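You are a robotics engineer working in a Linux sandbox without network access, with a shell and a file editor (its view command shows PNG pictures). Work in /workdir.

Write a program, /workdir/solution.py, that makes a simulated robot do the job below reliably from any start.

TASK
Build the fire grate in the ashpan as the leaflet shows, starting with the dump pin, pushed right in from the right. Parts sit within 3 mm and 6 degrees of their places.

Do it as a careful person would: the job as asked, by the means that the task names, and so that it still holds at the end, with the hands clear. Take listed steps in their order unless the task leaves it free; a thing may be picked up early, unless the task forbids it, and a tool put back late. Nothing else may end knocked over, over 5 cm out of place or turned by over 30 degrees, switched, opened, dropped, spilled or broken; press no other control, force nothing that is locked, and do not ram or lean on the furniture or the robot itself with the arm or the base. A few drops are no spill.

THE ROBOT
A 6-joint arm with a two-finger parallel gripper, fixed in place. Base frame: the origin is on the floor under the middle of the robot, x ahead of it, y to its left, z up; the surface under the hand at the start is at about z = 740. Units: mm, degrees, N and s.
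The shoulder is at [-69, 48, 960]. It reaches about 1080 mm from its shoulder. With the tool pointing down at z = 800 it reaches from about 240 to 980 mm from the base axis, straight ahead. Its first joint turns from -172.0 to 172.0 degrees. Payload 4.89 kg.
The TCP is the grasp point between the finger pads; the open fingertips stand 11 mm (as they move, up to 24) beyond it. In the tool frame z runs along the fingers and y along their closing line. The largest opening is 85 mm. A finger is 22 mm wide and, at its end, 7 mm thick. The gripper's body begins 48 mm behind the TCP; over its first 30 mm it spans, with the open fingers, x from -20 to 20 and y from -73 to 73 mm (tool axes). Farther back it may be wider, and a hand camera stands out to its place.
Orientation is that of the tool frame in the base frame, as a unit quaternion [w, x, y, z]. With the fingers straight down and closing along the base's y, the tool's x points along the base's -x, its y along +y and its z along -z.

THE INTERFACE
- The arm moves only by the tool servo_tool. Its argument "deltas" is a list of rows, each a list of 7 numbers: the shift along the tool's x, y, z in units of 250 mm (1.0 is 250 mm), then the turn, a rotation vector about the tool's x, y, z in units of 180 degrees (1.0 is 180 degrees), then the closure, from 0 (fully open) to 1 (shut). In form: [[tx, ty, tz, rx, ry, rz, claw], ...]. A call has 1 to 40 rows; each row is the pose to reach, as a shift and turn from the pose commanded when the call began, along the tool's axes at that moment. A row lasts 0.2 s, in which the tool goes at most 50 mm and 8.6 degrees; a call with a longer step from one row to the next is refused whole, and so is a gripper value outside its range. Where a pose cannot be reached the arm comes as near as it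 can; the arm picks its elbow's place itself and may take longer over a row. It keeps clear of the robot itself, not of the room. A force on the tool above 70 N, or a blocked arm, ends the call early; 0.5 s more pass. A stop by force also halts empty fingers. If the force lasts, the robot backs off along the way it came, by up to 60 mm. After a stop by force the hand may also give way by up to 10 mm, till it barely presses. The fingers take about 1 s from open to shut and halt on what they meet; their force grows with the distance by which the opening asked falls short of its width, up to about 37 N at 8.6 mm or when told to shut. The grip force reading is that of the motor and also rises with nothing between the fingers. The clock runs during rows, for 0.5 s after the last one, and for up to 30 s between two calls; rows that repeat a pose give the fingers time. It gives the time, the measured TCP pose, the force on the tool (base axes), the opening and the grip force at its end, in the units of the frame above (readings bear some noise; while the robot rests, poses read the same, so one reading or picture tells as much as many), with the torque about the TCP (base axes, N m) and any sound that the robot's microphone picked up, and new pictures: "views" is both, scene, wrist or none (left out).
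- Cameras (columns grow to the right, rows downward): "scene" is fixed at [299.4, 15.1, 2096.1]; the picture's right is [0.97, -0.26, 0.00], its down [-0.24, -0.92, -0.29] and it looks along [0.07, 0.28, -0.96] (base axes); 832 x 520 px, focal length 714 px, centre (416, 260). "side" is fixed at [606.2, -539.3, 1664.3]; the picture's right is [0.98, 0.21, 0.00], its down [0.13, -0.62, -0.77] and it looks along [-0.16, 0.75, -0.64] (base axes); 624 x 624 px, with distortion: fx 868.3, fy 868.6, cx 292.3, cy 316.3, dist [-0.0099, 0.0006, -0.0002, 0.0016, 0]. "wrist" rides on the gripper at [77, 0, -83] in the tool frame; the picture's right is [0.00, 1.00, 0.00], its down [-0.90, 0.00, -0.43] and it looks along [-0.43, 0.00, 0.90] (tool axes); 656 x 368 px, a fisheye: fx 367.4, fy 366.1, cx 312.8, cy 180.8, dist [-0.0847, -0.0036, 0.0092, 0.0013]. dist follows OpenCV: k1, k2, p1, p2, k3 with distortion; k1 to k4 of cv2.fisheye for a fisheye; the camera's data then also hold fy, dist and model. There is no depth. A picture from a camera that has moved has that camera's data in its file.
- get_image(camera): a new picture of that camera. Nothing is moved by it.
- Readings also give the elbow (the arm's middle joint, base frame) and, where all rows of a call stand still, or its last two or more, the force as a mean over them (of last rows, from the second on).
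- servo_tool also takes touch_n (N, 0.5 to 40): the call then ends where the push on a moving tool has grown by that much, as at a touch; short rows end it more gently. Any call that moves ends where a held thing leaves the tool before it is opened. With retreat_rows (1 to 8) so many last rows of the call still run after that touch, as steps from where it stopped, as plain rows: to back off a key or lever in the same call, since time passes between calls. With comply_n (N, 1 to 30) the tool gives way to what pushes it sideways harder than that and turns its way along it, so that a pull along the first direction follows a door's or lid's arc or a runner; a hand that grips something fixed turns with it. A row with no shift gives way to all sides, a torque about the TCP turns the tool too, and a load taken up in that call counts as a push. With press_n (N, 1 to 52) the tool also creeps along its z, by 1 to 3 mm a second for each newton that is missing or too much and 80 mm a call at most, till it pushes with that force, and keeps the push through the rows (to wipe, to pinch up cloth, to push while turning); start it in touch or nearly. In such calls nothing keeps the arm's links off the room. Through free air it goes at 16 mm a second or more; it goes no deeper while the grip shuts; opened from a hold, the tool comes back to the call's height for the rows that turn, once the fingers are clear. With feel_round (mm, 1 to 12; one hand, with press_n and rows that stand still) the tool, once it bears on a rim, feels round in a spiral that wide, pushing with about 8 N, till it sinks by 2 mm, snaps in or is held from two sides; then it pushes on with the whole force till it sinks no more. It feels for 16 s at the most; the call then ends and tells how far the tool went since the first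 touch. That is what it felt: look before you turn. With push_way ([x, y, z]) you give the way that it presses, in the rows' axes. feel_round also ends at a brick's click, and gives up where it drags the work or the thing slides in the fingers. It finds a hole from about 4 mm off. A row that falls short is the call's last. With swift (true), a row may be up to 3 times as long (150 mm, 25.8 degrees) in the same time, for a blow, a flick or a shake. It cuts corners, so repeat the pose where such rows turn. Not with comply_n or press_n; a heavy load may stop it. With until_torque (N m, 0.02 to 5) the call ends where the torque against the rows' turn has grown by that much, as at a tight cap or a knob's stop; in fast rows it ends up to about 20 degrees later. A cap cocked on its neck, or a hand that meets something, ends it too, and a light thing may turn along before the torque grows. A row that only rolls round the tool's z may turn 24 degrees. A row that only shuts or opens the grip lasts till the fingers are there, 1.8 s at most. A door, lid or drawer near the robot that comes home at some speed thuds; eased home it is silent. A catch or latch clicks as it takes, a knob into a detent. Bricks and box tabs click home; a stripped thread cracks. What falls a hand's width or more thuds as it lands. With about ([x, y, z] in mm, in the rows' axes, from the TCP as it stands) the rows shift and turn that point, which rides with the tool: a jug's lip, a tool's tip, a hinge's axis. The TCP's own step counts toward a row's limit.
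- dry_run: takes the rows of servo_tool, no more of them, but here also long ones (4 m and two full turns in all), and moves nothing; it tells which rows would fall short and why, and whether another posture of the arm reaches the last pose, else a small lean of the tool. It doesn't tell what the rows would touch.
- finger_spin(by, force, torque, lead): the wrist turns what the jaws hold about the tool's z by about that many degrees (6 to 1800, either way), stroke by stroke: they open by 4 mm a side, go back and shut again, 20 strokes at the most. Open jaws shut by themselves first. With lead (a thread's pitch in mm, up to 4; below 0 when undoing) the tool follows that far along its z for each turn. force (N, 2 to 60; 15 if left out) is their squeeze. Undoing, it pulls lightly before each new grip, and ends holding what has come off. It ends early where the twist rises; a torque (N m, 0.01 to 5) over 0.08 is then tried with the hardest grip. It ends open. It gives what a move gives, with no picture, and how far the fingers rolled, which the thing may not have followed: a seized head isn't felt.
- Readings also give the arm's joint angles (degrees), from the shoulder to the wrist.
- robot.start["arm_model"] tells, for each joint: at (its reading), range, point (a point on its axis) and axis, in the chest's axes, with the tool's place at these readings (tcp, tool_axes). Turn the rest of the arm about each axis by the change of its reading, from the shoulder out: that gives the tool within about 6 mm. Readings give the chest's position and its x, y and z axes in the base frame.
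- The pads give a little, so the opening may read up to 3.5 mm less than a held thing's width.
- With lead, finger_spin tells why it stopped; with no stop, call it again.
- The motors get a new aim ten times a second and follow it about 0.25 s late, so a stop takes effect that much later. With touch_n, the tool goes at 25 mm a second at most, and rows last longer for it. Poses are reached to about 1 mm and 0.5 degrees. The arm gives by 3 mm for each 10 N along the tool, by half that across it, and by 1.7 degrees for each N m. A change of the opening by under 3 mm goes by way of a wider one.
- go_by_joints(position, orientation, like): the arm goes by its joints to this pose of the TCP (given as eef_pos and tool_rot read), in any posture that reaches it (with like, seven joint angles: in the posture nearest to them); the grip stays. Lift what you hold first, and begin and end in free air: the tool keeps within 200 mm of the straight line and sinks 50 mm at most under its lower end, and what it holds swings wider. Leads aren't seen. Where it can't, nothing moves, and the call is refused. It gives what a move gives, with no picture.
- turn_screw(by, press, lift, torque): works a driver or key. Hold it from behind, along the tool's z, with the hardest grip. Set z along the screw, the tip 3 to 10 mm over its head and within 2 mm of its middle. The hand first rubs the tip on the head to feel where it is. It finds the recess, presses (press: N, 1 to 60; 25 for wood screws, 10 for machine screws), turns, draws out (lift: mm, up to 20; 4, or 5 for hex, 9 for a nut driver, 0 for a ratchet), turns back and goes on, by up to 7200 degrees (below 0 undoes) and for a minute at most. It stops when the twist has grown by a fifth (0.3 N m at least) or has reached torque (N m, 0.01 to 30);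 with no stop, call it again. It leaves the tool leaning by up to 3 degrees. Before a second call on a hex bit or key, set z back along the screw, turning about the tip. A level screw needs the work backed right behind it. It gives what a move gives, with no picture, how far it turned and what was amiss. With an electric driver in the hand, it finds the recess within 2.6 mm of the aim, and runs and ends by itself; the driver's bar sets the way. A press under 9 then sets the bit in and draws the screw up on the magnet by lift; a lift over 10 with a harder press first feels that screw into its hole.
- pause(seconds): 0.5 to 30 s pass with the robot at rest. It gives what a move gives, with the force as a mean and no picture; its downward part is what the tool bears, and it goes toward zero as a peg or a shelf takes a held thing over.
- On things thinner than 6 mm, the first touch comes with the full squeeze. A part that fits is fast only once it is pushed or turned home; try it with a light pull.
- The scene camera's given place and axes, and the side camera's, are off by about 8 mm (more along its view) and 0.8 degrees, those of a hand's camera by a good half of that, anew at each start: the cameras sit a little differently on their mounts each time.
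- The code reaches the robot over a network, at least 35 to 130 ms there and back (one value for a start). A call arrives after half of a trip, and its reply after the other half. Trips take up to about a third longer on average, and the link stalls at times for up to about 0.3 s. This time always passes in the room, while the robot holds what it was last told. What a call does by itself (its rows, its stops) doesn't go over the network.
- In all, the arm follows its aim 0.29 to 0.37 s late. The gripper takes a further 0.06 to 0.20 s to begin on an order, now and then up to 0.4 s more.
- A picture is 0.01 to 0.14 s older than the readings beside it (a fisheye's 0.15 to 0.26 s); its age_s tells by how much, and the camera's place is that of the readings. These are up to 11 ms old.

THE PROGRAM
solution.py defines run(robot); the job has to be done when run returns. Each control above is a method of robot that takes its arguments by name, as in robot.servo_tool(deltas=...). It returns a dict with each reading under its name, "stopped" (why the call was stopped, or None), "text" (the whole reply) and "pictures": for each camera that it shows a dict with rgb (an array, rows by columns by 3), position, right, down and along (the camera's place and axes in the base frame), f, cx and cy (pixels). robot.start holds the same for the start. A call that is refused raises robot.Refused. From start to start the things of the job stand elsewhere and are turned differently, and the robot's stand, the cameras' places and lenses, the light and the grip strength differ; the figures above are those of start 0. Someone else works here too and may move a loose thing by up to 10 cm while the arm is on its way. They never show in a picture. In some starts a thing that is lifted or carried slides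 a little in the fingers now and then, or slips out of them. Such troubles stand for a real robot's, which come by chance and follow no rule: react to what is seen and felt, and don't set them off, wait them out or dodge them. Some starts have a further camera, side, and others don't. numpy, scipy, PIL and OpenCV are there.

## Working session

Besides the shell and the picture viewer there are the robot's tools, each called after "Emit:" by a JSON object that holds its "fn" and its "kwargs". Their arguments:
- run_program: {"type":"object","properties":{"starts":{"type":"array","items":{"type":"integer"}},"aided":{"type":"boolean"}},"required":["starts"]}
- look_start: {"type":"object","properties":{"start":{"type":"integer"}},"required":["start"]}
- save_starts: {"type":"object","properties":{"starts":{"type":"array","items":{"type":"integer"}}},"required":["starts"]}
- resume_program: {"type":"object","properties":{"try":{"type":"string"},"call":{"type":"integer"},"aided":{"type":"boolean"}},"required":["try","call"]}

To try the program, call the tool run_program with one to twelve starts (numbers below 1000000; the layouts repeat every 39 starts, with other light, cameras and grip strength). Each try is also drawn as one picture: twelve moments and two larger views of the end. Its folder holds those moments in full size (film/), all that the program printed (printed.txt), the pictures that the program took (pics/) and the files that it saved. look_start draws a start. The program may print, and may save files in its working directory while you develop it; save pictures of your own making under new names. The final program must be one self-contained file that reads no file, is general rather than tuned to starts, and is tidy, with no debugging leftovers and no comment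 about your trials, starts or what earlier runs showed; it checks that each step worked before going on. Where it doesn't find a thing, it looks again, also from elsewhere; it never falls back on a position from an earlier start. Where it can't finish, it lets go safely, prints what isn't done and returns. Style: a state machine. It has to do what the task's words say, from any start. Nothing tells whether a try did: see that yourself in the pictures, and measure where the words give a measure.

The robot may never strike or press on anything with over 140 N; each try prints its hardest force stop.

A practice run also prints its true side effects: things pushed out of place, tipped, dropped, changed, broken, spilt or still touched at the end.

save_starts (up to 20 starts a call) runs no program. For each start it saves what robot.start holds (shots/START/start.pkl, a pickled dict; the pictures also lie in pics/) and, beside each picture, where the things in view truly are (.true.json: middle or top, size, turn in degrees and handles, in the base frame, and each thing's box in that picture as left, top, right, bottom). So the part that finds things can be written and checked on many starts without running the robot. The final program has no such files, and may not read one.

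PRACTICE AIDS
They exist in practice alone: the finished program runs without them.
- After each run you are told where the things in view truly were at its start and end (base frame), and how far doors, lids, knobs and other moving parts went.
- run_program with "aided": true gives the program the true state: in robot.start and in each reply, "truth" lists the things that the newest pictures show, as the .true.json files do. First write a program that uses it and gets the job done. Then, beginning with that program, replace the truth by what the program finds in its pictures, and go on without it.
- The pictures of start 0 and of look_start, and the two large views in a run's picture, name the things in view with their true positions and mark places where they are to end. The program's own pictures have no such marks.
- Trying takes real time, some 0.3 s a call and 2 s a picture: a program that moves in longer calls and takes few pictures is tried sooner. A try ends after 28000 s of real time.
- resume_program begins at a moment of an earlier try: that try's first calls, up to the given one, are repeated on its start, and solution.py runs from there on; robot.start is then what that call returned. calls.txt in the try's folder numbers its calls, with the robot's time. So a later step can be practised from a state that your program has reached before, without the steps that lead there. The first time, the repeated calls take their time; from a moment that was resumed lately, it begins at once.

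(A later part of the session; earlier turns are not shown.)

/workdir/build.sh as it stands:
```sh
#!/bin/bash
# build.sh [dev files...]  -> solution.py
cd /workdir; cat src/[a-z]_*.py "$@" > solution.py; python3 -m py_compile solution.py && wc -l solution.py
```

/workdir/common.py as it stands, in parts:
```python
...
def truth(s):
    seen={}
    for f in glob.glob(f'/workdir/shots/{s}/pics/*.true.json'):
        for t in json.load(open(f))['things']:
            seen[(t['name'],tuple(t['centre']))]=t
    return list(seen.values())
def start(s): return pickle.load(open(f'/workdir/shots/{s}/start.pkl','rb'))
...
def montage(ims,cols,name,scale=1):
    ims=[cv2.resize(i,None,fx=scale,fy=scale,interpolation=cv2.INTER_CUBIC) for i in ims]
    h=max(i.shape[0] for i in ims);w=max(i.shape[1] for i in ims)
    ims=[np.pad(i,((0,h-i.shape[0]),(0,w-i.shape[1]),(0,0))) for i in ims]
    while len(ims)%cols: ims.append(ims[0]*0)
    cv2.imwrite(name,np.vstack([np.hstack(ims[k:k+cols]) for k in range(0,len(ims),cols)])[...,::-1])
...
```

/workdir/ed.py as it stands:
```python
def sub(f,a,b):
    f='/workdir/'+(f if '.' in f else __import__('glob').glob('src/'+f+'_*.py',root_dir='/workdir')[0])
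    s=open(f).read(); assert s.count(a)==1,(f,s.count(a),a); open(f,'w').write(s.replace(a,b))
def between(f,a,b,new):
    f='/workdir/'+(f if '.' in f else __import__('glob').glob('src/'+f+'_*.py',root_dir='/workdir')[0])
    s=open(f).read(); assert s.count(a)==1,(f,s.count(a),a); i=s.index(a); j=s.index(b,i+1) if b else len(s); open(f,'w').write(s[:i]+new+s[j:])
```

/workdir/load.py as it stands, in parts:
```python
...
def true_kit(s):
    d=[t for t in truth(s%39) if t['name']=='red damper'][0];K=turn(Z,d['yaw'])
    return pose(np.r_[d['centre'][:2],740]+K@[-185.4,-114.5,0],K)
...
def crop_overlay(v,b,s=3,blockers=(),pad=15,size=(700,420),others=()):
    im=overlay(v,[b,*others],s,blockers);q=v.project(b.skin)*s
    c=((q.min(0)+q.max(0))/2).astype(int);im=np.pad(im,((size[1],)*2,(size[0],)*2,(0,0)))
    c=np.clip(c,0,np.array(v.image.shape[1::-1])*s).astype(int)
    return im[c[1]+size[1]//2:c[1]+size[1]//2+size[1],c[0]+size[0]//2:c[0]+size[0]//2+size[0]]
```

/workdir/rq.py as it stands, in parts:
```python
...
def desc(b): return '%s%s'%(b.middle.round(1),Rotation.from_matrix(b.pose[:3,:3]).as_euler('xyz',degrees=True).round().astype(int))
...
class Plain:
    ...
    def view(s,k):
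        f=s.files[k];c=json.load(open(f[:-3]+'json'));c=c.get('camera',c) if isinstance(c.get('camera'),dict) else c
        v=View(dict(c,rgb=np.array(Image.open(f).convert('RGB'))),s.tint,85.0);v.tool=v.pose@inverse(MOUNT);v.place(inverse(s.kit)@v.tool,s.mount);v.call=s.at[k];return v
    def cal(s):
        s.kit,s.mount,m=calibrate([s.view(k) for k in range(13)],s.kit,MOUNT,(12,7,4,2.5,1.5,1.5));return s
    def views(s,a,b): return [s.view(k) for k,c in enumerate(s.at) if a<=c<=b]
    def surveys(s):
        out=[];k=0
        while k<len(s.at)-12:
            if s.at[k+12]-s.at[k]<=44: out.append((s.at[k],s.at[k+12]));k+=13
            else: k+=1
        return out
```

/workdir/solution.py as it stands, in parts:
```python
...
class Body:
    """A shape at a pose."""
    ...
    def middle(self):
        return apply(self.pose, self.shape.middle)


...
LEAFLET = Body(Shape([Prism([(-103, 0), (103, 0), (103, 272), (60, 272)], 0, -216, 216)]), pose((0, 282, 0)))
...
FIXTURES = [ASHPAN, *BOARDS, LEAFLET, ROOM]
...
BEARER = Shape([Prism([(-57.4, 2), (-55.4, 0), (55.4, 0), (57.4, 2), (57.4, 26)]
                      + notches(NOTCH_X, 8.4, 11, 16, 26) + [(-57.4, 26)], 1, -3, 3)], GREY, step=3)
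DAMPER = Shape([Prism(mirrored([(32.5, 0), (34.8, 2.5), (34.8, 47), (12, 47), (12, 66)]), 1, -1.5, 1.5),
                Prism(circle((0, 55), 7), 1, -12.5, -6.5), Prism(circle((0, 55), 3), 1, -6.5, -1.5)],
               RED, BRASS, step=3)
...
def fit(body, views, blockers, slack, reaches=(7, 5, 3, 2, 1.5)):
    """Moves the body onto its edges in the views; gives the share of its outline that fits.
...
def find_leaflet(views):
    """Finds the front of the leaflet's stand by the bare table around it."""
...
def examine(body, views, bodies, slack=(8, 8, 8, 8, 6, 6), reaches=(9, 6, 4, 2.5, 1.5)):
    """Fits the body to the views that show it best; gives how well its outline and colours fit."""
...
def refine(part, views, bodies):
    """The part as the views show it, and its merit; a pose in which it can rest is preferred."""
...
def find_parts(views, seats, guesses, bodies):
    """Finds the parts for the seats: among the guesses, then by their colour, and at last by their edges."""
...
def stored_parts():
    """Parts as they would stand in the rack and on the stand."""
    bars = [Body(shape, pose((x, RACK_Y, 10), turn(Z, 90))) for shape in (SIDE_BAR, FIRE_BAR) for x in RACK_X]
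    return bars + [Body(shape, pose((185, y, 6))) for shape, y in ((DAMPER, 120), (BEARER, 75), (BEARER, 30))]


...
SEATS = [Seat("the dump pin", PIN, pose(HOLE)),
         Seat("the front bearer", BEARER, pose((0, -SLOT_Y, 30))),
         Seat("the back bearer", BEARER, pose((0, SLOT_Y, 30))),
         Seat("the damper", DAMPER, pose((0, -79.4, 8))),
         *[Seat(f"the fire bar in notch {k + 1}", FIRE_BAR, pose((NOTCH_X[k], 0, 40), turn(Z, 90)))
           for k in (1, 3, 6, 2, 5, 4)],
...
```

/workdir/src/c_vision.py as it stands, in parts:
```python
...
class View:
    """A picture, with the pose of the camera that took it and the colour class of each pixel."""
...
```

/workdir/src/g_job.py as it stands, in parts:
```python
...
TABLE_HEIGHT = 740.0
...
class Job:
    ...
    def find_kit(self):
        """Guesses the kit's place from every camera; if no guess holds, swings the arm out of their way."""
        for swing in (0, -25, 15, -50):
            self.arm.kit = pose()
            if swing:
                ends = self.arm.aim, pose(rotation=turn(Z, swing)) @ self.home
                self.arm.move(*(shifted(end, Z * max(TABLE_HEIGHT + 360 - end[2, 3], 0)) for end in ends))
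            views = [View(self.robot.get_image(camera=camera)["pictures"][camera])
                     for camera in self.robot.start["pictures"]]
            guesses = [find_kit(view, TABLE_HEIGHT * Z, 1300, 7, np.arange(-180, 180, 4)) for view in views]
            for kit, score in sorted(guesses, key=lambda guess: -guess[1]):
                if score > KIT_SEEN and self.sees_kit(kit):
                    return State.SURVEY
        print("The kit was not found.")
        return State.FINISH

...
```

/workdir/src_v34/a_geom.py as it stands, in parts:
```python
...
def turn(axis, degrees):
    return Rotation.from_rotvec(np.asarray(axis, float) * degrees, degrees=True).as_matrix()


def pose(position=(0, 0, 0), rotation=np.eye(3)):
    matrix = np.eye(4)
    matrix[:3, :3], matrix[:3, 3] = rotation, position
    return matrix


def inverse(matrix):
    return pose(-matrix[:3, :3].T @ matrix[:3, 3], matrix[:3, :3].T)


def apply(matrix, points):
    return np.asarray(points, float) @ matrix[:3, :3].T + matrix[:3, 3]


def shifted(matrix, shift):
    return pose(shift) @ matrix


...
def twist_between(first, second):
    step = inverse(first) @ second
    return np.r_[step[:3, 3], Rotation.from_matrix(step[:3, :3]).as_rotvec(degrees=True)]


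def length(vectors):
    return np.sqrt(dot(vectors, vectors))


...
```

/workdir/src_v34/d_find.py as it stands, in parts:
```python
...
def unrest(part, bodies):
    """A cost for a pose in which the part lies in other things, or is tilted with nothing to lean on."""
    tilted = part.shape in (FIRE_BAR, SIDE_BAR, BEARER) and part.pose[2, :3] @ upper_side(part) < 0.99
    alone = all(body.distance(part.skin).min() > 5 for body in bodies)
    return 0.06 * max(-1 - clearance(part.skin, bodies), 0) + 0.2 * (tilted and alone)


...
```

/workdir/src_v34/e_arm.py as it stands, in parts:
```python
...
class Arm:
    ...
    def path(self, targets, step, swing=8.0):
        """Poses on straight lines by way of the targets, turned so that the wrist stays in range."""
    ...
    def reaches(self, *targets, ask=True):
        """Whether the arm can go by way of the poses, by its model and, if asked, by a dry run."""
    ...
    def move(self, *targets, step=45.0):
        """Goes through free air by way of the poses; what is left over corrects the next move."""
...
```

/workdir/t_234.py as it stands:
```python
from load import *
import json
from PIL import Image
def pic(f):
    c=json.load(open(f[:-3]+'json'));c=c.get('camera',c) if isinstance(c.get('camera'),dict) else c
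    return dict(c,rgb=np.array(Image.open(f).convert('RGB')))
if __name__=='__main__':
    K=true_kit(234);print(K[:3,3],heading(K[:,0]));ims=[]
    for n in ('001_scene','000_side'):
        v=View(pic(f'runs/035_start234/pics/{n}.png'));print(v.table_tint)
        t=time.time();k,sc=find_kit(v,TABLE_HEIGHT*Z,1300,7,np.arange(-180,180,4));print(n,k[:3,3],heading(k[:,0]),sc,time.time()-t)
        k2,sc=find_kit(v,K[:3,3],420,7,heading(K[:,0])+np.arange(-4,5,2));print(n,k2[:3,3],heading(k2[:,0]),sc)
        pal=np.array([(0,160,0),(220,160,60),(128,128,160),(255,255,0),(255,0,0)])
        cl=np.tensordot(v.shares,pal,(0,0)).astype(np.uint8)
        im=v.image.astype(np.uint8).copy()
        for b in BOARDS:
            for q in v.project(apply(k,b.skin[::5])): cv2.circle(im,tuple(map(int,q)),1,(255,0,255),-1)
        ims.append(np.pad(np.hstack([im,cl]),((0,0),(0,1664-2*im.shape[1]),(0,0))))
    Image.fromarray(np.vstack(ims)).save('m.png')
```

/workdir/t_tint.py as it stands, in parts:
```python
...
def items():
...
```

```bash
cd /workdir && python3 - <<'EOF'
from ed import *
sub('g','''        for swing in (0, -25, 15, -50):
            self.arm.kit = pose()
            if swing:
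                ends = self.arm.aim, pose(rotation=turn(Z, swing)) @ self.home
                self.arm.move(*(shifted(end, Z * max(TABLE_HEIGHT + 360 - end[2, 3], 0)) for end in ends))
''','''        for swing in (0, -15, -30, -45):
            self.arm.kit = pose()
            ends = [shifted(end, Z * max(TABLE_HEIGHT + 360 - end[2, 3], 0))
                    for end in (self.arm.aim, pose(rotation=turn(Z, swing)) @ self.home)]
            if swing and self.arm.reaches(*ends):
                self.arm.move(*ends)
''')
EOF
./build.sh; cat > t_kit4.py <<'EOF'
from t_234 import *
cv2.setNumThreads(1)
S=sorted(int(os.path.basename(d)) for d in glob.glob('shots/*'));S=[s for s in S if s>=300 or s in(12,22,24,27,18,3,1,25)][int(sys.argv[1])::2]
for s in S:
    K=true_kit(s);row=[]
    for cam,p in start(s)['pictures'].items():
        k,sc=find_kit(View(p),TABLE_HEIGHT*Z,1300,7,np.arange(-180,180,4));e=twist_between(K,k)
        row.append('%s %.2f %s'%(cam,sc,'ok' if length(e[:3])<45 and abs(e[5])<7 else 'WRONG'))
    print(s,'; '.join(row))
EOF
export OMP_NUM_THREADS=1; time (python3 t_kit4.py 0 >k0.txt & python3 t_kit4.py 1 >k1.txt; wait); cat k0.txt k1.txt
```

```text
1902 solution.py
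1 scene 0.55 ok; wrist 0.42 ok; side 0.55 ok
12 scene 0.60 ok; wrist 0.49 ok; side 0.46 ok
22 scene 0.60 ok; wrist 0.48 ok; side 0.27 ok
25 scene 0.48 ok; wrist 0.56 ok; side 0.54 ok
300 scene 0.68 ok; wrist 0.54 ok; side 0.58 ok
302 scene 0.63 ok; wrist 0.40 ok; side 0.56 ok
304 scene 0.66 ok; wrist 0.52 ok; side 0.60 ok
306 scene 0.63 ok; wrist 0.45 ok; side 0.59 ok
308 scene 0.65 ok; wrist 0.42 ok; side 0.58 ok
310 scene 0.63 ok; wrist 0.44 ok; side 0.56 ok
312 scene 0.57 ok; wrist 0.45 ok; side 0.61 ok
314 scene 0.59 ok; wrist 0.39 ok; side 0.62 ok
316 scene 0.68 ok; wrist 0.25 WRONG; side 0.53 ok
318 scene 0.63 ok; wrist 0.36 ok; side 0.53 ok
3 scene 0.62 ok; wrist 0.54 ok; side 0.47 ok
18 scene 0.49 ok; wrist 0.57 ok; side 0.54 ok
24 scene 0.62 ok; wrist 0.34 ok; side 0.56 ok
27 scene 0.42 ok; wrist 0.57 ok; side 0.56 ok
301 scene 0.66 ok; wrist 0.23 WRONG; side 0.49 ok
303 scene 0.63 ok; wrist 0.24 WRONG; side 0.59 ok
305 scene 0.63 ok; wrist 0.53 ok; side 0.55 ok
307 scene 0.61 ok; wrist 0.30 ok; side 0.64 ok
309 scene 0.66 ok; wrist 0.34 ok; side 0.60 ok
311 scene 0.64 ok; wrist 0.47 ok; side 0.61 ok
313 scene 0.65 ok; wrist 0.42 ok; side 0.54 ok
315 scene 0.62 ok; wrist 0.43 ok; side 0.55 ok
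317 scene 0.60 ok; wrist 0.52 ok; side 0.59 ok
319 scene 0.66 ok; wrist 0.23 WRONG; side 0.61 ok
real	0m41.881s
user	1m11.465s
sys	0m0.803s
```

```bash
cd /workdir && cat > t_242.py <<'EOF'
from rq import *
p=Plain('035_start242').cal()
print(p.surveys(), len(p.files), p.at)
EOF
python3 t_242.py; sed -n '/^def find_parts/,/^def /p' solution.py | head -70
```

```text
[(4, 40), (133, 172), (175, 215), (218, 258), (308, 344)] 141 [4, 7, 10, 13, 16, 19, 22, 25, 28, 31, 34, 37, 40, 43, 46, 70, 73, 97, 100, 103, 106, 133, 136, 139, 142, 148, 151, 154, 157, 160, 163, 166, 169, 172, 175, 178, 181, 184, 187, 191, 197, 200, 203, 206, 209, 212, 215, 218, 221, 224, 227, 230, 233, 236, 240, 246, 249, 252, 255, 258, 261, 264, 267, 270, 273, 276, 279, 282, 285, 289, 308, 311, 314, 317, 320, 323, 326, 329, 332, 335, 338, 341, 344, 347, 351, 374, 377, 400, 403, 431, 434, 437, 441, 467, 470, 493, 496, 499, 502, 522, 525, 528, 531, 552, 555, 558, 561, 580, 583, 586, 589, 610, 613, 616, 619, 638, 641, 644, 647, 669, 672, 696, 699, 718, 721, 725, 728, 752, 755, 758, 761, 782, 785, 788, 792, 815, 818, 822, 825, 828, 831]
def find_parts(views, seats, guesses, bodies):
    """Finds the parts for the seats: among the guesses, then by their colour, and at last by their edges."""
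    known, wanted = list(bodies), Counter(seat.shape for seat in seats)
    fits = [] if wanted[BEARER] else list(fallen_in(seats, views, known))
    points = hull(views, (-580, -380, 0), (430, 370, 80))

    def accept(least):
        for body, merit in sorted(fits, key=lambda entry: -entry[1]):
            core = apply(body.pose, body.shape.cores[body.shape.colour])
            apart = (np.mean(other.distance(core) < 1) < 0.15 for other in known)
            if merit > least and wanted[body.shape] and all(apart):
                wanted[body.shape] -= 1
                known.append(body)

    for guess in guesses:
        if wanted[guess.shape] and np.sum(guess.distance(points) < 1) > 40:
            fits.append(confirm(guess, views, known))
            accept(SURE)
    for colour in (RED, GREY):
        alike = Counter(shape for shape in wanted.elements() if shape.colour == colour)
        if alike:
            fits += search(unexplained(points, colour, views, known), alike, views, known)
            accept(GOOD)
    for shape in +wanted:
        groups = blobs(unexplained(points, shape.colour, views, known))
        for centre in [group.mean(0) * (1, 1, 0) for group in groups[:3]] + [np.zeros(3)]:
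            if wanted[shape]:
                fits += rummage(shape, centre, views, known)
                accept(GOOD)
    accept(LIKELY)
    return known[len(bodies):]


def stored_parts():
```

```bash
cd /workdir && cat > t_242.py <<'EOF'
from rq import *
from PIL import ImageDraw
p=Plain('035_start242').cal()
ks=[k for k,c in enumerate(p.at) if c in (97,100,103,106,133,136,139,142,187,191,236,240,285,289,347,351)]
M=Image.new('RGB',(1640,920))
for i,k in enumerate(ks):
    im=Image.open(p.files[k]).convert('RGB').resize((410,230));ImageDraw.Draw(im).text((4,4),str(p.at[k]),fill=(255,255,0));M.paste(im,((i%4)*410,(i//4)*230))
M.save('m.png')
EOF
python3 t_242.py
```

```text
(no output)
```

View /workdir/m.png

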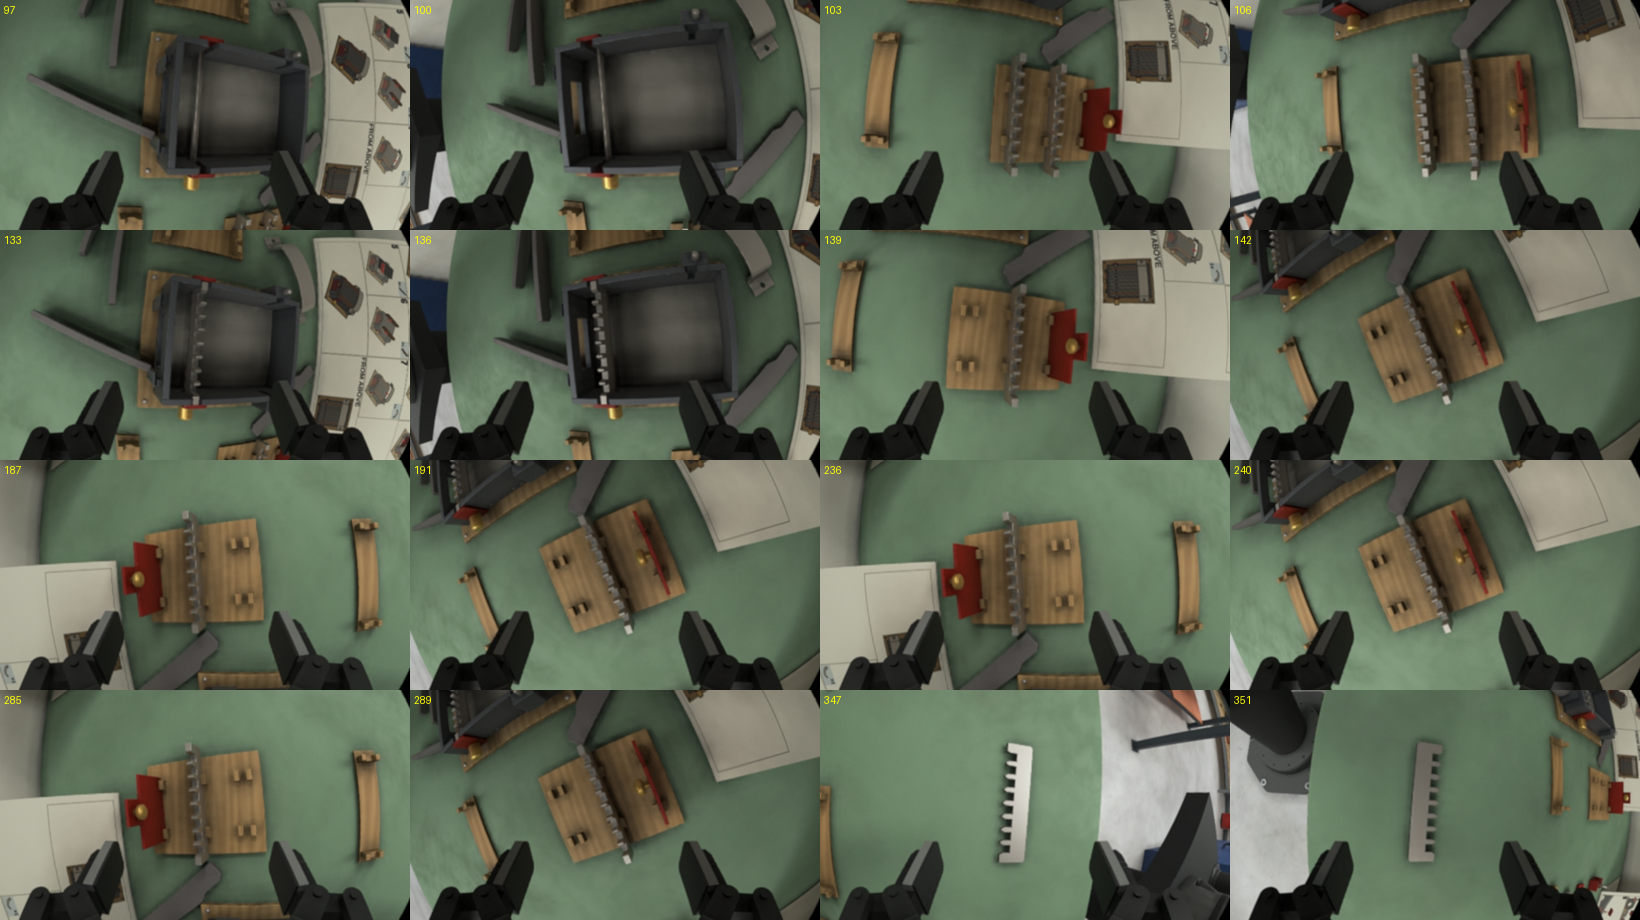

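```bash
cd /workdir && sed -n '/^def examine/,/^def confirm/p' solution.py; sed -n '/^def stored_parts/,/^def /p' solution.py; cat > t_242.py <<'EOF'
from rq import *
p=Plain('035_start242').cal();print(p.tint)
ALL=list(SEATS)
vs=p.views(4,40);LEAFLET.pose=find_leaflet(vs)[0];found=find_parts(vs,ALL,stored_parts(),FIXTURES)
for b in found:
    if b.shape in(BEARER,DAMPER): print(desc(b),examine(Body(b.shape,b.pose),vs,FIXTURES+[o for o in found if o is not b],(1,)*6,(1.5,)))
B=[b for b in found if b.shape is BEARER];B.sort(key=lambda b:b.middle[1]);b=B[1];others=FIXTURES+[o for o in found if o not in B]
st=[s for s in stored_parts() if s.shape is BEARER];st.sort(key=lambda b:b.middle[1]);ims=[]
for a in((139,142),(187,191),(236,240),(285,289)):
    v2=p.views(*a)
    for g in (b,Body(BEARER,shifted(st[1].pose,(4,0,0)))):
        seen,m=refine(g,v2,others);print(a,desc(seen),round(m,2),round(fit(Body(BEARER,seen.pose),v2,others,(1,)*6,(1.5,)),2))
    if a[0]<200:
        for v in v2:
            ims.append(crop_overlay(v,seen,3,size=(500,600)))
pal=np.array([(0,160,0),(220,160,60),(128,128,160),(255,255,0),(255,0,0)])
for v in p.views(139,142)+p.views(187,191):
    v.image=np.tensordot(v.shares,pal,(0,0)).astype(np.float32);ims.append(crop_overlay(v,seen,3,size=(500,600)))
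montage(ims,4,'m.png',0.8)
EOF
time python3 t_242.py
```

```text
def examine(body, views, bodies, slack=(8, 8, 8, 8, 6, 6), reaches=(9, 6, 4, 2.5, 1.5)):
    """Fits the body to the views that show it best; gives how well its outline and colours fit."""
    blockers = near([other for other in bodies if other is not body], body.middle, 130)
    chosen = clearest(views, body.skin, blockers)
    if not chosen:
        return 0.0
    merit = fit(body, chosen, blockers, slack, reaches)
    for colour, core in body.shape.cores.items():
        points = apply(body.pose, core)
        screens = blockers + [Body(body.shape.trunk, body.pose)] * (colour == BRASS)
        shares = [pick(view.shares[colour], view.project(points[view.shows(points, screens)])) for view in chosen]
        means = [share.mean() for share in shares if len(share) > 5] or [1.0]
        if colour == BRASS:
            merit *= 1 - max(1 - max(means) / 0.5, 0) * min(sum(map(len, shares)) / 80, 1)
        else:
            merit *= min(np.percentile(means, 60) / 0.8, 1)
    return merit


def levelled(part):
    """The part, laid level on the table with the same side up."""
    swing = Rotation.align_vectors(Z, part.pose[:3, :3] @ upper_side(part))[0].as_matrix()
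    place = pose(part.middle, swing @ part.pose[:3, :3]) @ pose(-part.shape.middle)
    return Body(part.shape, shifted(place, -Z * apply(place, part.shape.skin)[:, 2].min()))


def unrest(part, bodies):
    """A cost for a pose in which the part lies in other things, or is tilted with nothing to lean on."""
    tilted = part.shape in (FIRE_BAR, SIDE_BAR, BEARER) and part.pose[2, :3] @ upper_side(part) < 0.99
    alone = all(body.distance(part.skin).min() > 5 for body in bodies)
    return 0.06 * max(-1 - clearance(part.skin, bodies), 0) + 0.2 * (tilted and alone)


def refine(part, views, bodies):
    """The part as the views show it, and its merit; a pose in which it can rest is preferred."""
    middle, others, fits = pose(part.shape.middle), near(bodies, part.middle, 90), []
    starts = [k * np.array(start) for start in ((8, 0, 0), (0, 16, 0), (0, 0, 7), (0, 0, 13)) for k in (-1, 1)]
    for slide, roll, pitch in [(0, 0, 0), (0, 180, 0), *starts]:
        step = pose(slide * X, turn(X, roll) @ turn(Y, pitch))
        guess = Body(part.shape, shifted(part.pose, 0.8 * abs(pitch) * Z) @ middle @ step @ inverse(middle))
        fits.append((guess, examine(guess, views, bodies, (5, 4, 3, 4, 3, 3)) - 0.04 * bool(roll or pitch)))
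        if not roll % 180 and not pitch and part.skin[:, 2].min() < 4 and part.shape not in (PIN, DAMPER):
            level, fixed = levelled(guess), abs(upper_side(guess))
            fits.append((level, examine(level, views, bodies, np.r_[5 - 5 * fixed, 3 * fixed] + 1e-3) + 0.08))
    merits = [merit - unrest(body, others) for body, merit in fits]
    return fits[int(np.argmax(merits))][0], max(merits)


def confirm(part, views, bodies):
def stored_parts():
    """Parts as they would stand in the rack and on the stand."""
    bars = [Body(shape, pose((x, RACK_Y, 10), turn(Z, 90))) for shape in (SIDE_BAR, FIRE_BAR) for x in RACK_X]
    return bars + [Body(shape, pose((185, y, 6))) for shape, y in ((DAMPER, 120), (BEARER, 75), (BEARER, 30))]


# ----------------------------------------------------------------------------------- the arm

MOUNT = pose((77, 0, -83), turn(Y, -25.52) @ turn(Z, 90))
OPENINGS, CLOSURES = (0, 12.1, 16.8, 25.4, 34.1, 42.5, 59.2, 85.2), (1, 0.85, 0.8, 0.7, 0.6, 0.5, 0.3, 0)


class Setback(Exception):
    """A step did not go as planned."""


def upright(azimuth):
[-0.18 -0.22]
[187.3  75.2  20.4][0 1 0] 0.7189359456067161
[184.5 114.6  39.8][ 0 -1  0] 0.6766055981994217
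[184.3  30.1  19.7][0 0 0] 0.5937850256107836
(139, 142) [187.1  76.4  22. ][12  1  0] 0.39 0.49
(139, 142) [187.2  76.4  22. ][12  1  0] 0.39 0.49
(187, 191) [188.   75.2  22.3][177   0   0] 0.42 0.47
(187, 191) [188.1  75.2  22.3][177   0   0] 0.42 0.45
(236, 240) [188.8  74.3  21.6][-8  1  0] 0.38 0.45
(236, 240) [188.8  73.9  19.9][-7  0  0] 0.36 0.44
(285, 289) [188.3  75.   22.9][176   0   0] 0.4 0.43
(285, 289) [188.3  75.   22.8][175   0   0] 0.39 0.44
real	0m37.183s
user	0m38.191s
sys	0m1.619s
```

View /workdir/m.png

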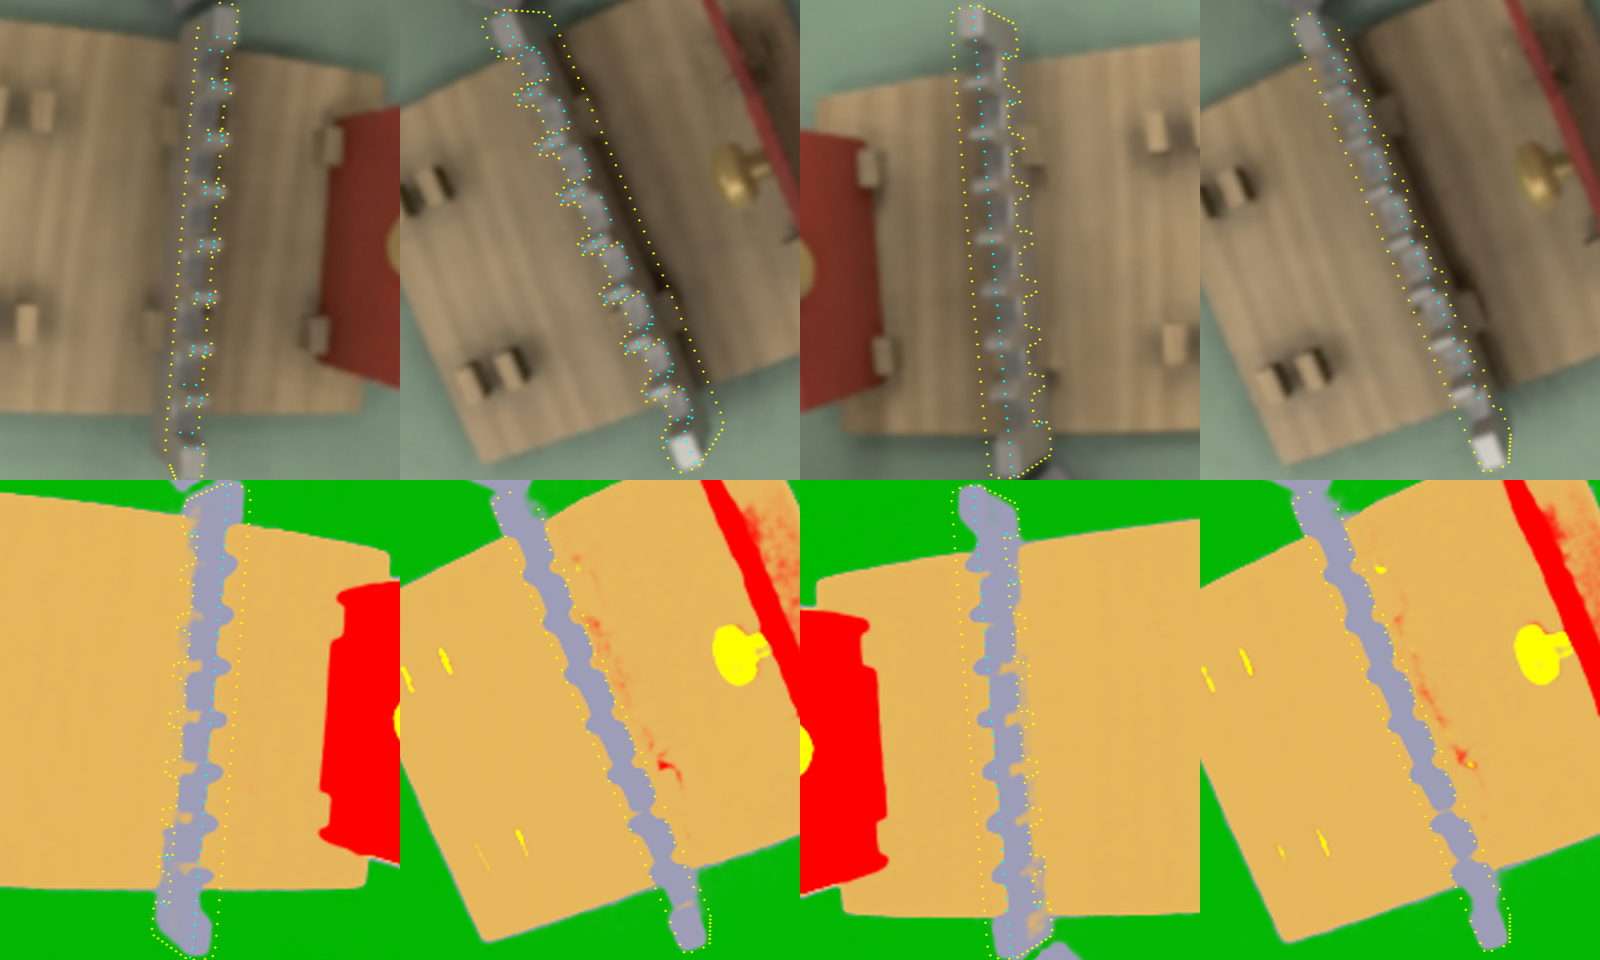

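```bash
cd /workdir && python3 - <<'EOF'
from ed import *
sub('d','''    merits = [merit - unrest(body, others) for body, merit in fits]
''','''    for stored in stored_parts():
        offset = apply(inverse(stored.pose), part.middle) - part.shape.middle
        if stored.shape is part.shape is BEARER and (abs(offset) < (25, 5, 5)).all():
            # A bearer on the stand mirrors the wood, but it can only slide along its slot.
            stored.pose = stored.pose @ pose(offset[0] * X)
            fits.append((stored, examine(stored, views, bodies, (5, 0.3, 0.1, 0.2, 0.1, 0.2)) + 0.2))
    merits = [merit - unrest(body, others) for body, merit in fits]
''')
EOF
cat > t_bearer.py <<'EOF'
from rq import *
cv2.setNumThreads(1)
_st=stored_parts
for d in sorted(glob.glob('runs/03[45]_start*'))[int(sys.argv[1])::2]:
    if d.endswith('234'): continue
    p=Plain(os.path.basename(d)).cal();K0=true_kit(p.start)
    tb=[apply(inverse(p.kit),t['centre']) for t in truth(p.start%39) if t['name']=='toothed bearer'];row=[]
    for y in (30,75):
        c=min(tb,key=lambda c:abs(c[1]-y));ks=[]
        for k in range(13,min(len(p.files),70)):
            cj=json.load(open(p.files[k][:-3]+'json'));cj=cj.get('camera',cj) if isinstance(cj.get('camera'),dict) else cj
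            e=apply(inverse(p.kit),cj['position']);a=p.kit[:3,:3].T@cj['along'];hit=e+a*(19-e[2])/a[2]
            if length(hit-c)<12 and e[2]<260: ks.append(k)
            if len(ks)==2: break
        if len(ks)<2: row.append('none');continue
        vs=[p.view(k) for k in ks];g=Body(BEARER,pose((c[0]+1,y,7)));bodies=FIXTURES+[Body(DAMPER,pose((185,120,6)))]
        for mode in (0,1):
            refine.__globals__['stored_parts']=_st if mode else list
            seen,m=refine(g,vs,bodies);r=Rotation.from_matrix(seen.pose[:3,:3]).as_euler('xyz',degrees=True)
            row.append('%s %.2f d%s r%d'%('new' if mode else 'old',m,(seen.middle-c).round(1),r[0]))
    print(p.start,' | '.join(row),flush=True)
EOF
export OMP_NUM_THREADS=1; time (python3 t_bearer.py 0 >k0.txt & python3 t_bearer.py 1 >k1.txt; wait); cat k0.txt k1.txt
```

```text
222 old 0.76 d[-0.4  0.5  0.4] r0 | new 0.92 d[-0.4  0.4  0. ] r0 | old 0.42 d[-0.5 -1.2  0.7] r-7 | new 0.88 d[-0.5  0.1  0. ] r0
224 old 0.74 d[-0.1 -0.8  0.1] r0 | new 0.93 d[-0.1 -0.8  0. ] r0 | old 0.77 d[ 0.7 -0.2  0.1] r0 | new 0.96 d[ 0.7 -0.2  0. ] r0
226 old 0.71 d[-1.1  0.1 -0.2] r0 | new 0.90 d[-1.1  0.  -0. ] r0 | old 0.77 d[-0.6 -0.1  0.9] r0 | new 0.95 d[-0.5 -0.1  0. ] r0
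228 old 0.67 d[-0.7  0.3  0.5] r0 | new 0.81 d[-0.7  0.2  0. ] r0 | old 0.64 d[-0.6  0.4  1.4] r1 | new 0.77 d[-0.4  0.2  0. ] r0
230 old 0.64 d[-1.4  0.7 -0. ] r0 | new 0.86 d[-1.1  0.5 -0. ] r0 | old 0.67 d[-0.8 -0.2  1. ] r-2 | new 0.85 d[-0.7  0.1  0. ] r0
232 old 0.71 d[0.1 0.6 1.7] r1 | new 0.75 d[0.3 0.1 0.1] r0 | old 0.73 d[0.3 0.1 1.4] r-1 | new 0.99 d[0.5 0.2 0. ] r0
236 old 0.82 d[0.2 0.6 0.5] r0 | new 1.01 d[0.2 0.5 0. ] r0 | old 0.74 d[-0.   0.1  0.2] r0 | new 0.99 d[-0.   0.3  0. ] r0
238 old 0.71 d[-0.7 -1.   0.2] r0 | new 0.88 d[-0.7 -1.1  0. ] r0 | old 0.42 d[-0.9  0.6  3.6] r12 | new 0.82 d[-0.9 -0.9  0. ] r0
240 old 0.60 d[-0.1 -0.3 -0.3] r0 | new 0.84 d[-0.1 -0.4 -0. ] r0 | old 0.71 d[ 0.2 -0.6 -0. ] r0 | new 0.91 d[ 0.2 -0.6 -0. ] r0
242 old 0.73 d[-0.2  0.1  0.7] r0 | new 0.86 d[-0.2 -0.1  0. ] r0 | old 0.38 d[-0.2  1.1  3. ] r11 | new 0.85 d[ 0.  -0.2  0. ] r0
244 old 0.79 d[-0.3 -0.6  0.3] r0 | new 1.02 d[-0.3 -0.7  0. ] r0 | old 0.43 d[-1.3  1.1  2.6] r13 | new 0.90 d[-1.2 -0.3 -0. ] r0
223 old 0.71 d[ 0.1 -0.6  0. ] r0 | new 0.88 d[ 0.2 -0.8 -0. ] r0 | old 0.42 d[ 0. -2.  1.] r-8 | new 0.86 d[ 0.  -0.7  0. ] r0
225 old 0.64 d[-1.  -0.1  0.7] r0 | new 0.75 d[-0.9 -0.3  0. ] r0 | old 0.67 d[-0.5 -0.2 -0.6] r0 | new 0.89 d[-0.5 -0.3 -0. ] r0
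227 old 0.70 d[0.8 0.3 0.2] r0 | new 0.91 d[0.8 0.2 0. ] r0 | old 0.42 d[0.9 0.1 3.6] r176 | new 0.90 d[0.9 0.  0. ] r0
229 old 0.76 d[0.1 0.4 0.2] r0 | new 0.95 d[0.1 0.3 0. ] r0 | old 0.77 d[0.1 0.4 0.9] r0 | new 0.91 d[0.2 0.3 0. ] r0
231 old 0.75 d[-0.3  0.4  0.7] r1 | new 0.91 d[-0.3  0.1  0. ] r0 | old 0.73 d[0.  0.2 0.4] r0 | new 0.94 d[-0.1  0.1 -0. ] r0
233 old 0.72 d[ 0.9 -0.6  0.6] r0 | new 0.89 d[ 0.9 -0.7  0. ] r0 | old 0.79 d[ 0.4 -0.1  1.7] r0 | new 0.83 d[ 0.6 -0.1  0. ] r0
235 old 0.72 d[-0.1 -0.5  0.1] r0 | new 0.91 d[-0.1 -0.6  0. ] r0 | old 0.71 d[ 0.  -0.1 -0.5] r1 | new 0.94 d[-0.1 -0.4 -0. ] r0
237 old 0.63 d[-0.5 -0.6 -0.5] r1 | new 0.85 d[-0.6 -0.7 -0. ] r0 | old 0.78 d[-0.  -0.4  1.3] r0 | new 0.88 d[ 0.1 -0.5  0. ] r0
239 old 0.75 d[-0.6  0.2  0.5] r0 | new 0.92 d[-0.6  0.2  0. ] r0 | old 0.76 d[0.3 0.8 0.1] r0 | new 0.96 d[0.3 0.8 0. ] r0
241 old 0.67 d[ 0.3 -0.4  0.3] r1 | new 0.84 d[ 0.3 -0.6  0. ] r0 | old 0.58 d[-0.5 -0.6 -0.1] r-2 | new 0.78 d[-0.6 -0.1 -0. ] r0
243 old 0.73 d[-0.8 -0.1 -0.1] r0 | new 0.94 d[-0.8 -0.2 -0. ] r0 | old 0.88 d[-1.1  0.4  0.5] r0 | new 1.06 d[-1.1  0.3  0. ] r0
245 old 0.68 d[0.8 0.6 1.3] r0 | new 0.70 d[0.8 0.1 0. ] r0 | old 0.69 d[-0.2  0.7  0.3] r0 | new 0.88 d[-0.1  0.6  0. ] r0
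real	0m28.199s
user	0m50.458s
sys	0m0.802s
```

```bash
cd /workdir && ./build.sh && cp solution.py tidy_039.py && awk 'length>120' solution.py; python3 -m pyflakes solution.py 2>/dev/null; diff tidy_034.py solution.py
```

```text
1908 solution.py
374a375,382
> def tint_of_table(chroma):
>     """The commonest of the greenish tints, whether the picture's cast is warm or cool."""
>     greenness = 1 / (1 + np.exp((np.clip(chroma.sum(1), -1, 1) + 0.2) / 0.04))
>     counts, reds, blues = np.histogram2d(*chroma.T, 100, [(-1, 1)] * 2, weights=greenness)
>     _, _, _, (blue, red) = cv2.minMaxLoc(cv2.GaussianBlur(counts, (0, 0), 1.5))
>     return np.median(chroma[length(chroma - (reds[red] + 0.01, blues[blue] + 0.01)) < 0.12], 0)
> 
> 
389,390c397
<             green = chroma[(chroma[..., 0] < -0.04) & (chroma[..., 1] < 0) & (chroma.sum(2) < -0.17)]
<             table_tint = np.median(green, 0) if len(green) else np.float32((-0.16, -0.2))
---
>             table_tint = tint_of_table(chroma[::2, ::2].reshape(-1, 2))
597,599c604,607
<         gap = np.min([board.distance(points + 3 * Z) for board in BOARDS], 0)
<         wooden = (gap < 0) & (ASHPAN.distance(points + 10 * Z) > 0)
<         return (wooden - 0.5 * (~wooden & (gap < 14))) / wooden.sum()
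---
>         gaps = np.array([board.distance(points + 3 * Z) for board in BOARDS])
>         bare = ASHPAN.distance(points + 10 * Z) > 0
>         wooden, border = (gaps < 0) & bare, (gaps < 14) & ((gaps.min(0) >= 0) | ~bare)
>         return (wooden / wooden.sum(1)[:, None] - border / border.sum(1)[:, None]).mean(0)
698a707,712
>     for stored in stored_parts():
>         offset = apply(inverse(stored.pose), part.middle) - part.shape.middle
>         if stored.shape is part.shape is BEARER and (abs(offset) < (25, 5, 5)).all():
>             # A bearer on the stand mirrors the wood, but it can only slide along its slot.
>             stored.pose = stored.pose @ pose(offset[0] * X)
>             fits.append((stored, examine(stored, views, bodies, (5, 0.3, 0.1, 0.2, 0.1, 0.2)) + 0.2))
1453a1468
> KIT_SEEN = 0.36
1482c1497
<         self.parking = False
---
>         self.parking, self.home, self.headroom = False, self.arm.reading, LEAFLET.shape.high[2]
1501c1516
<         top = max([70] + [body.skin[:, 2].max() for body in self.others(held and held.part) if body.shape.colour])
---
>         tops = [body.skin[:, 2].max() for body in self.others(held and held.part) if body.shape.colour]
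1505c1520
<         return shifted(tool, Z * (top + 12 - lowest))
---
>         return shifted(tool, Z * (max(self.headroom, *tops) + 12 - lowest))
1562,1571c1577,1588
<         """Finds the kit with the fixed cameras, then more closely with the wrist's."""
<         for swing in (0, 25, -50, 75):
<             if swing:
<                 turned = pose(rotation=turn(Z, swing)) @ self.arm.aim
<                 self.arm.move(shifted(turned, Z * max(1100 - turned[2, 3], 0)))
<             for camera in self.robot.start["pictures"]:
<                 view = View(self.robot.get_image(camera=camera)["pictures"][camera])
<                 kit, score = find_kit(view, TABLE_HEIGHT * Z, 1300, 7, np.arange(-180, 180, 4))
<                 if score > 0.5:
<                     self.arm.kit = kit
---
>         """Guesses the kit's place from every camera; if no guess holds, swings the arm out of their way."""
>         for swing in (0, -15, -30, -45):
>             self.arm.kit = pose()
>             ends = [shifted(end, Z * max(TABLE_HEIGHT + 360 - end[2, 3], 0))
>                     for end in (self.arm.aim, pose(rotation=turn(Z, swing)) @ self.home)]
>             if swing and self.arm.reaches(*ends):
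>                 self.arm.move(*ends)
>             views = [View(self.robot.get_image(camera=camera)["pictures"][camera])
>                      for camera in self.robot.start["pictures"]]
>             guesses = [find_kit(view, TABLE_HEIGHT * Z, 1300, 7, np.arange(-180, 180, 4)) for view in views]
>             for kit, score in sorted(guesses, key=lambda guess: -guess[1]):
>                 if score > KIT_SEEN and self.sees_kit(kit):
1575a1593,1603
>     def sees_kit(self, guess):
>         """Whether the wrist's camera, kept higher than the leaflet, finds the kit about as guessed."""
>         self.arm.kit, self.arm.table_tint, self.headroom = guess, None, LEAFLET.shape.high[2]
>         eye, target, azimuth = SURVEY[0]
>         for view in self.observe(eye, target, [azimuth]):
>             kit, score = find_kit(view, 0 * Z, 450, 4, np.arange(-10, 11))
>             if score > KIT_SEEN:
>                 self.arm.kit, self.headroom = guess @ kit, ASHPAN.shape.high[2]
>                 return True
>         return False
> 
1860c1888
<         return State.SURVEY
---
>         return State.SURVEY if self.calibrated else State.FIND_KIT
```

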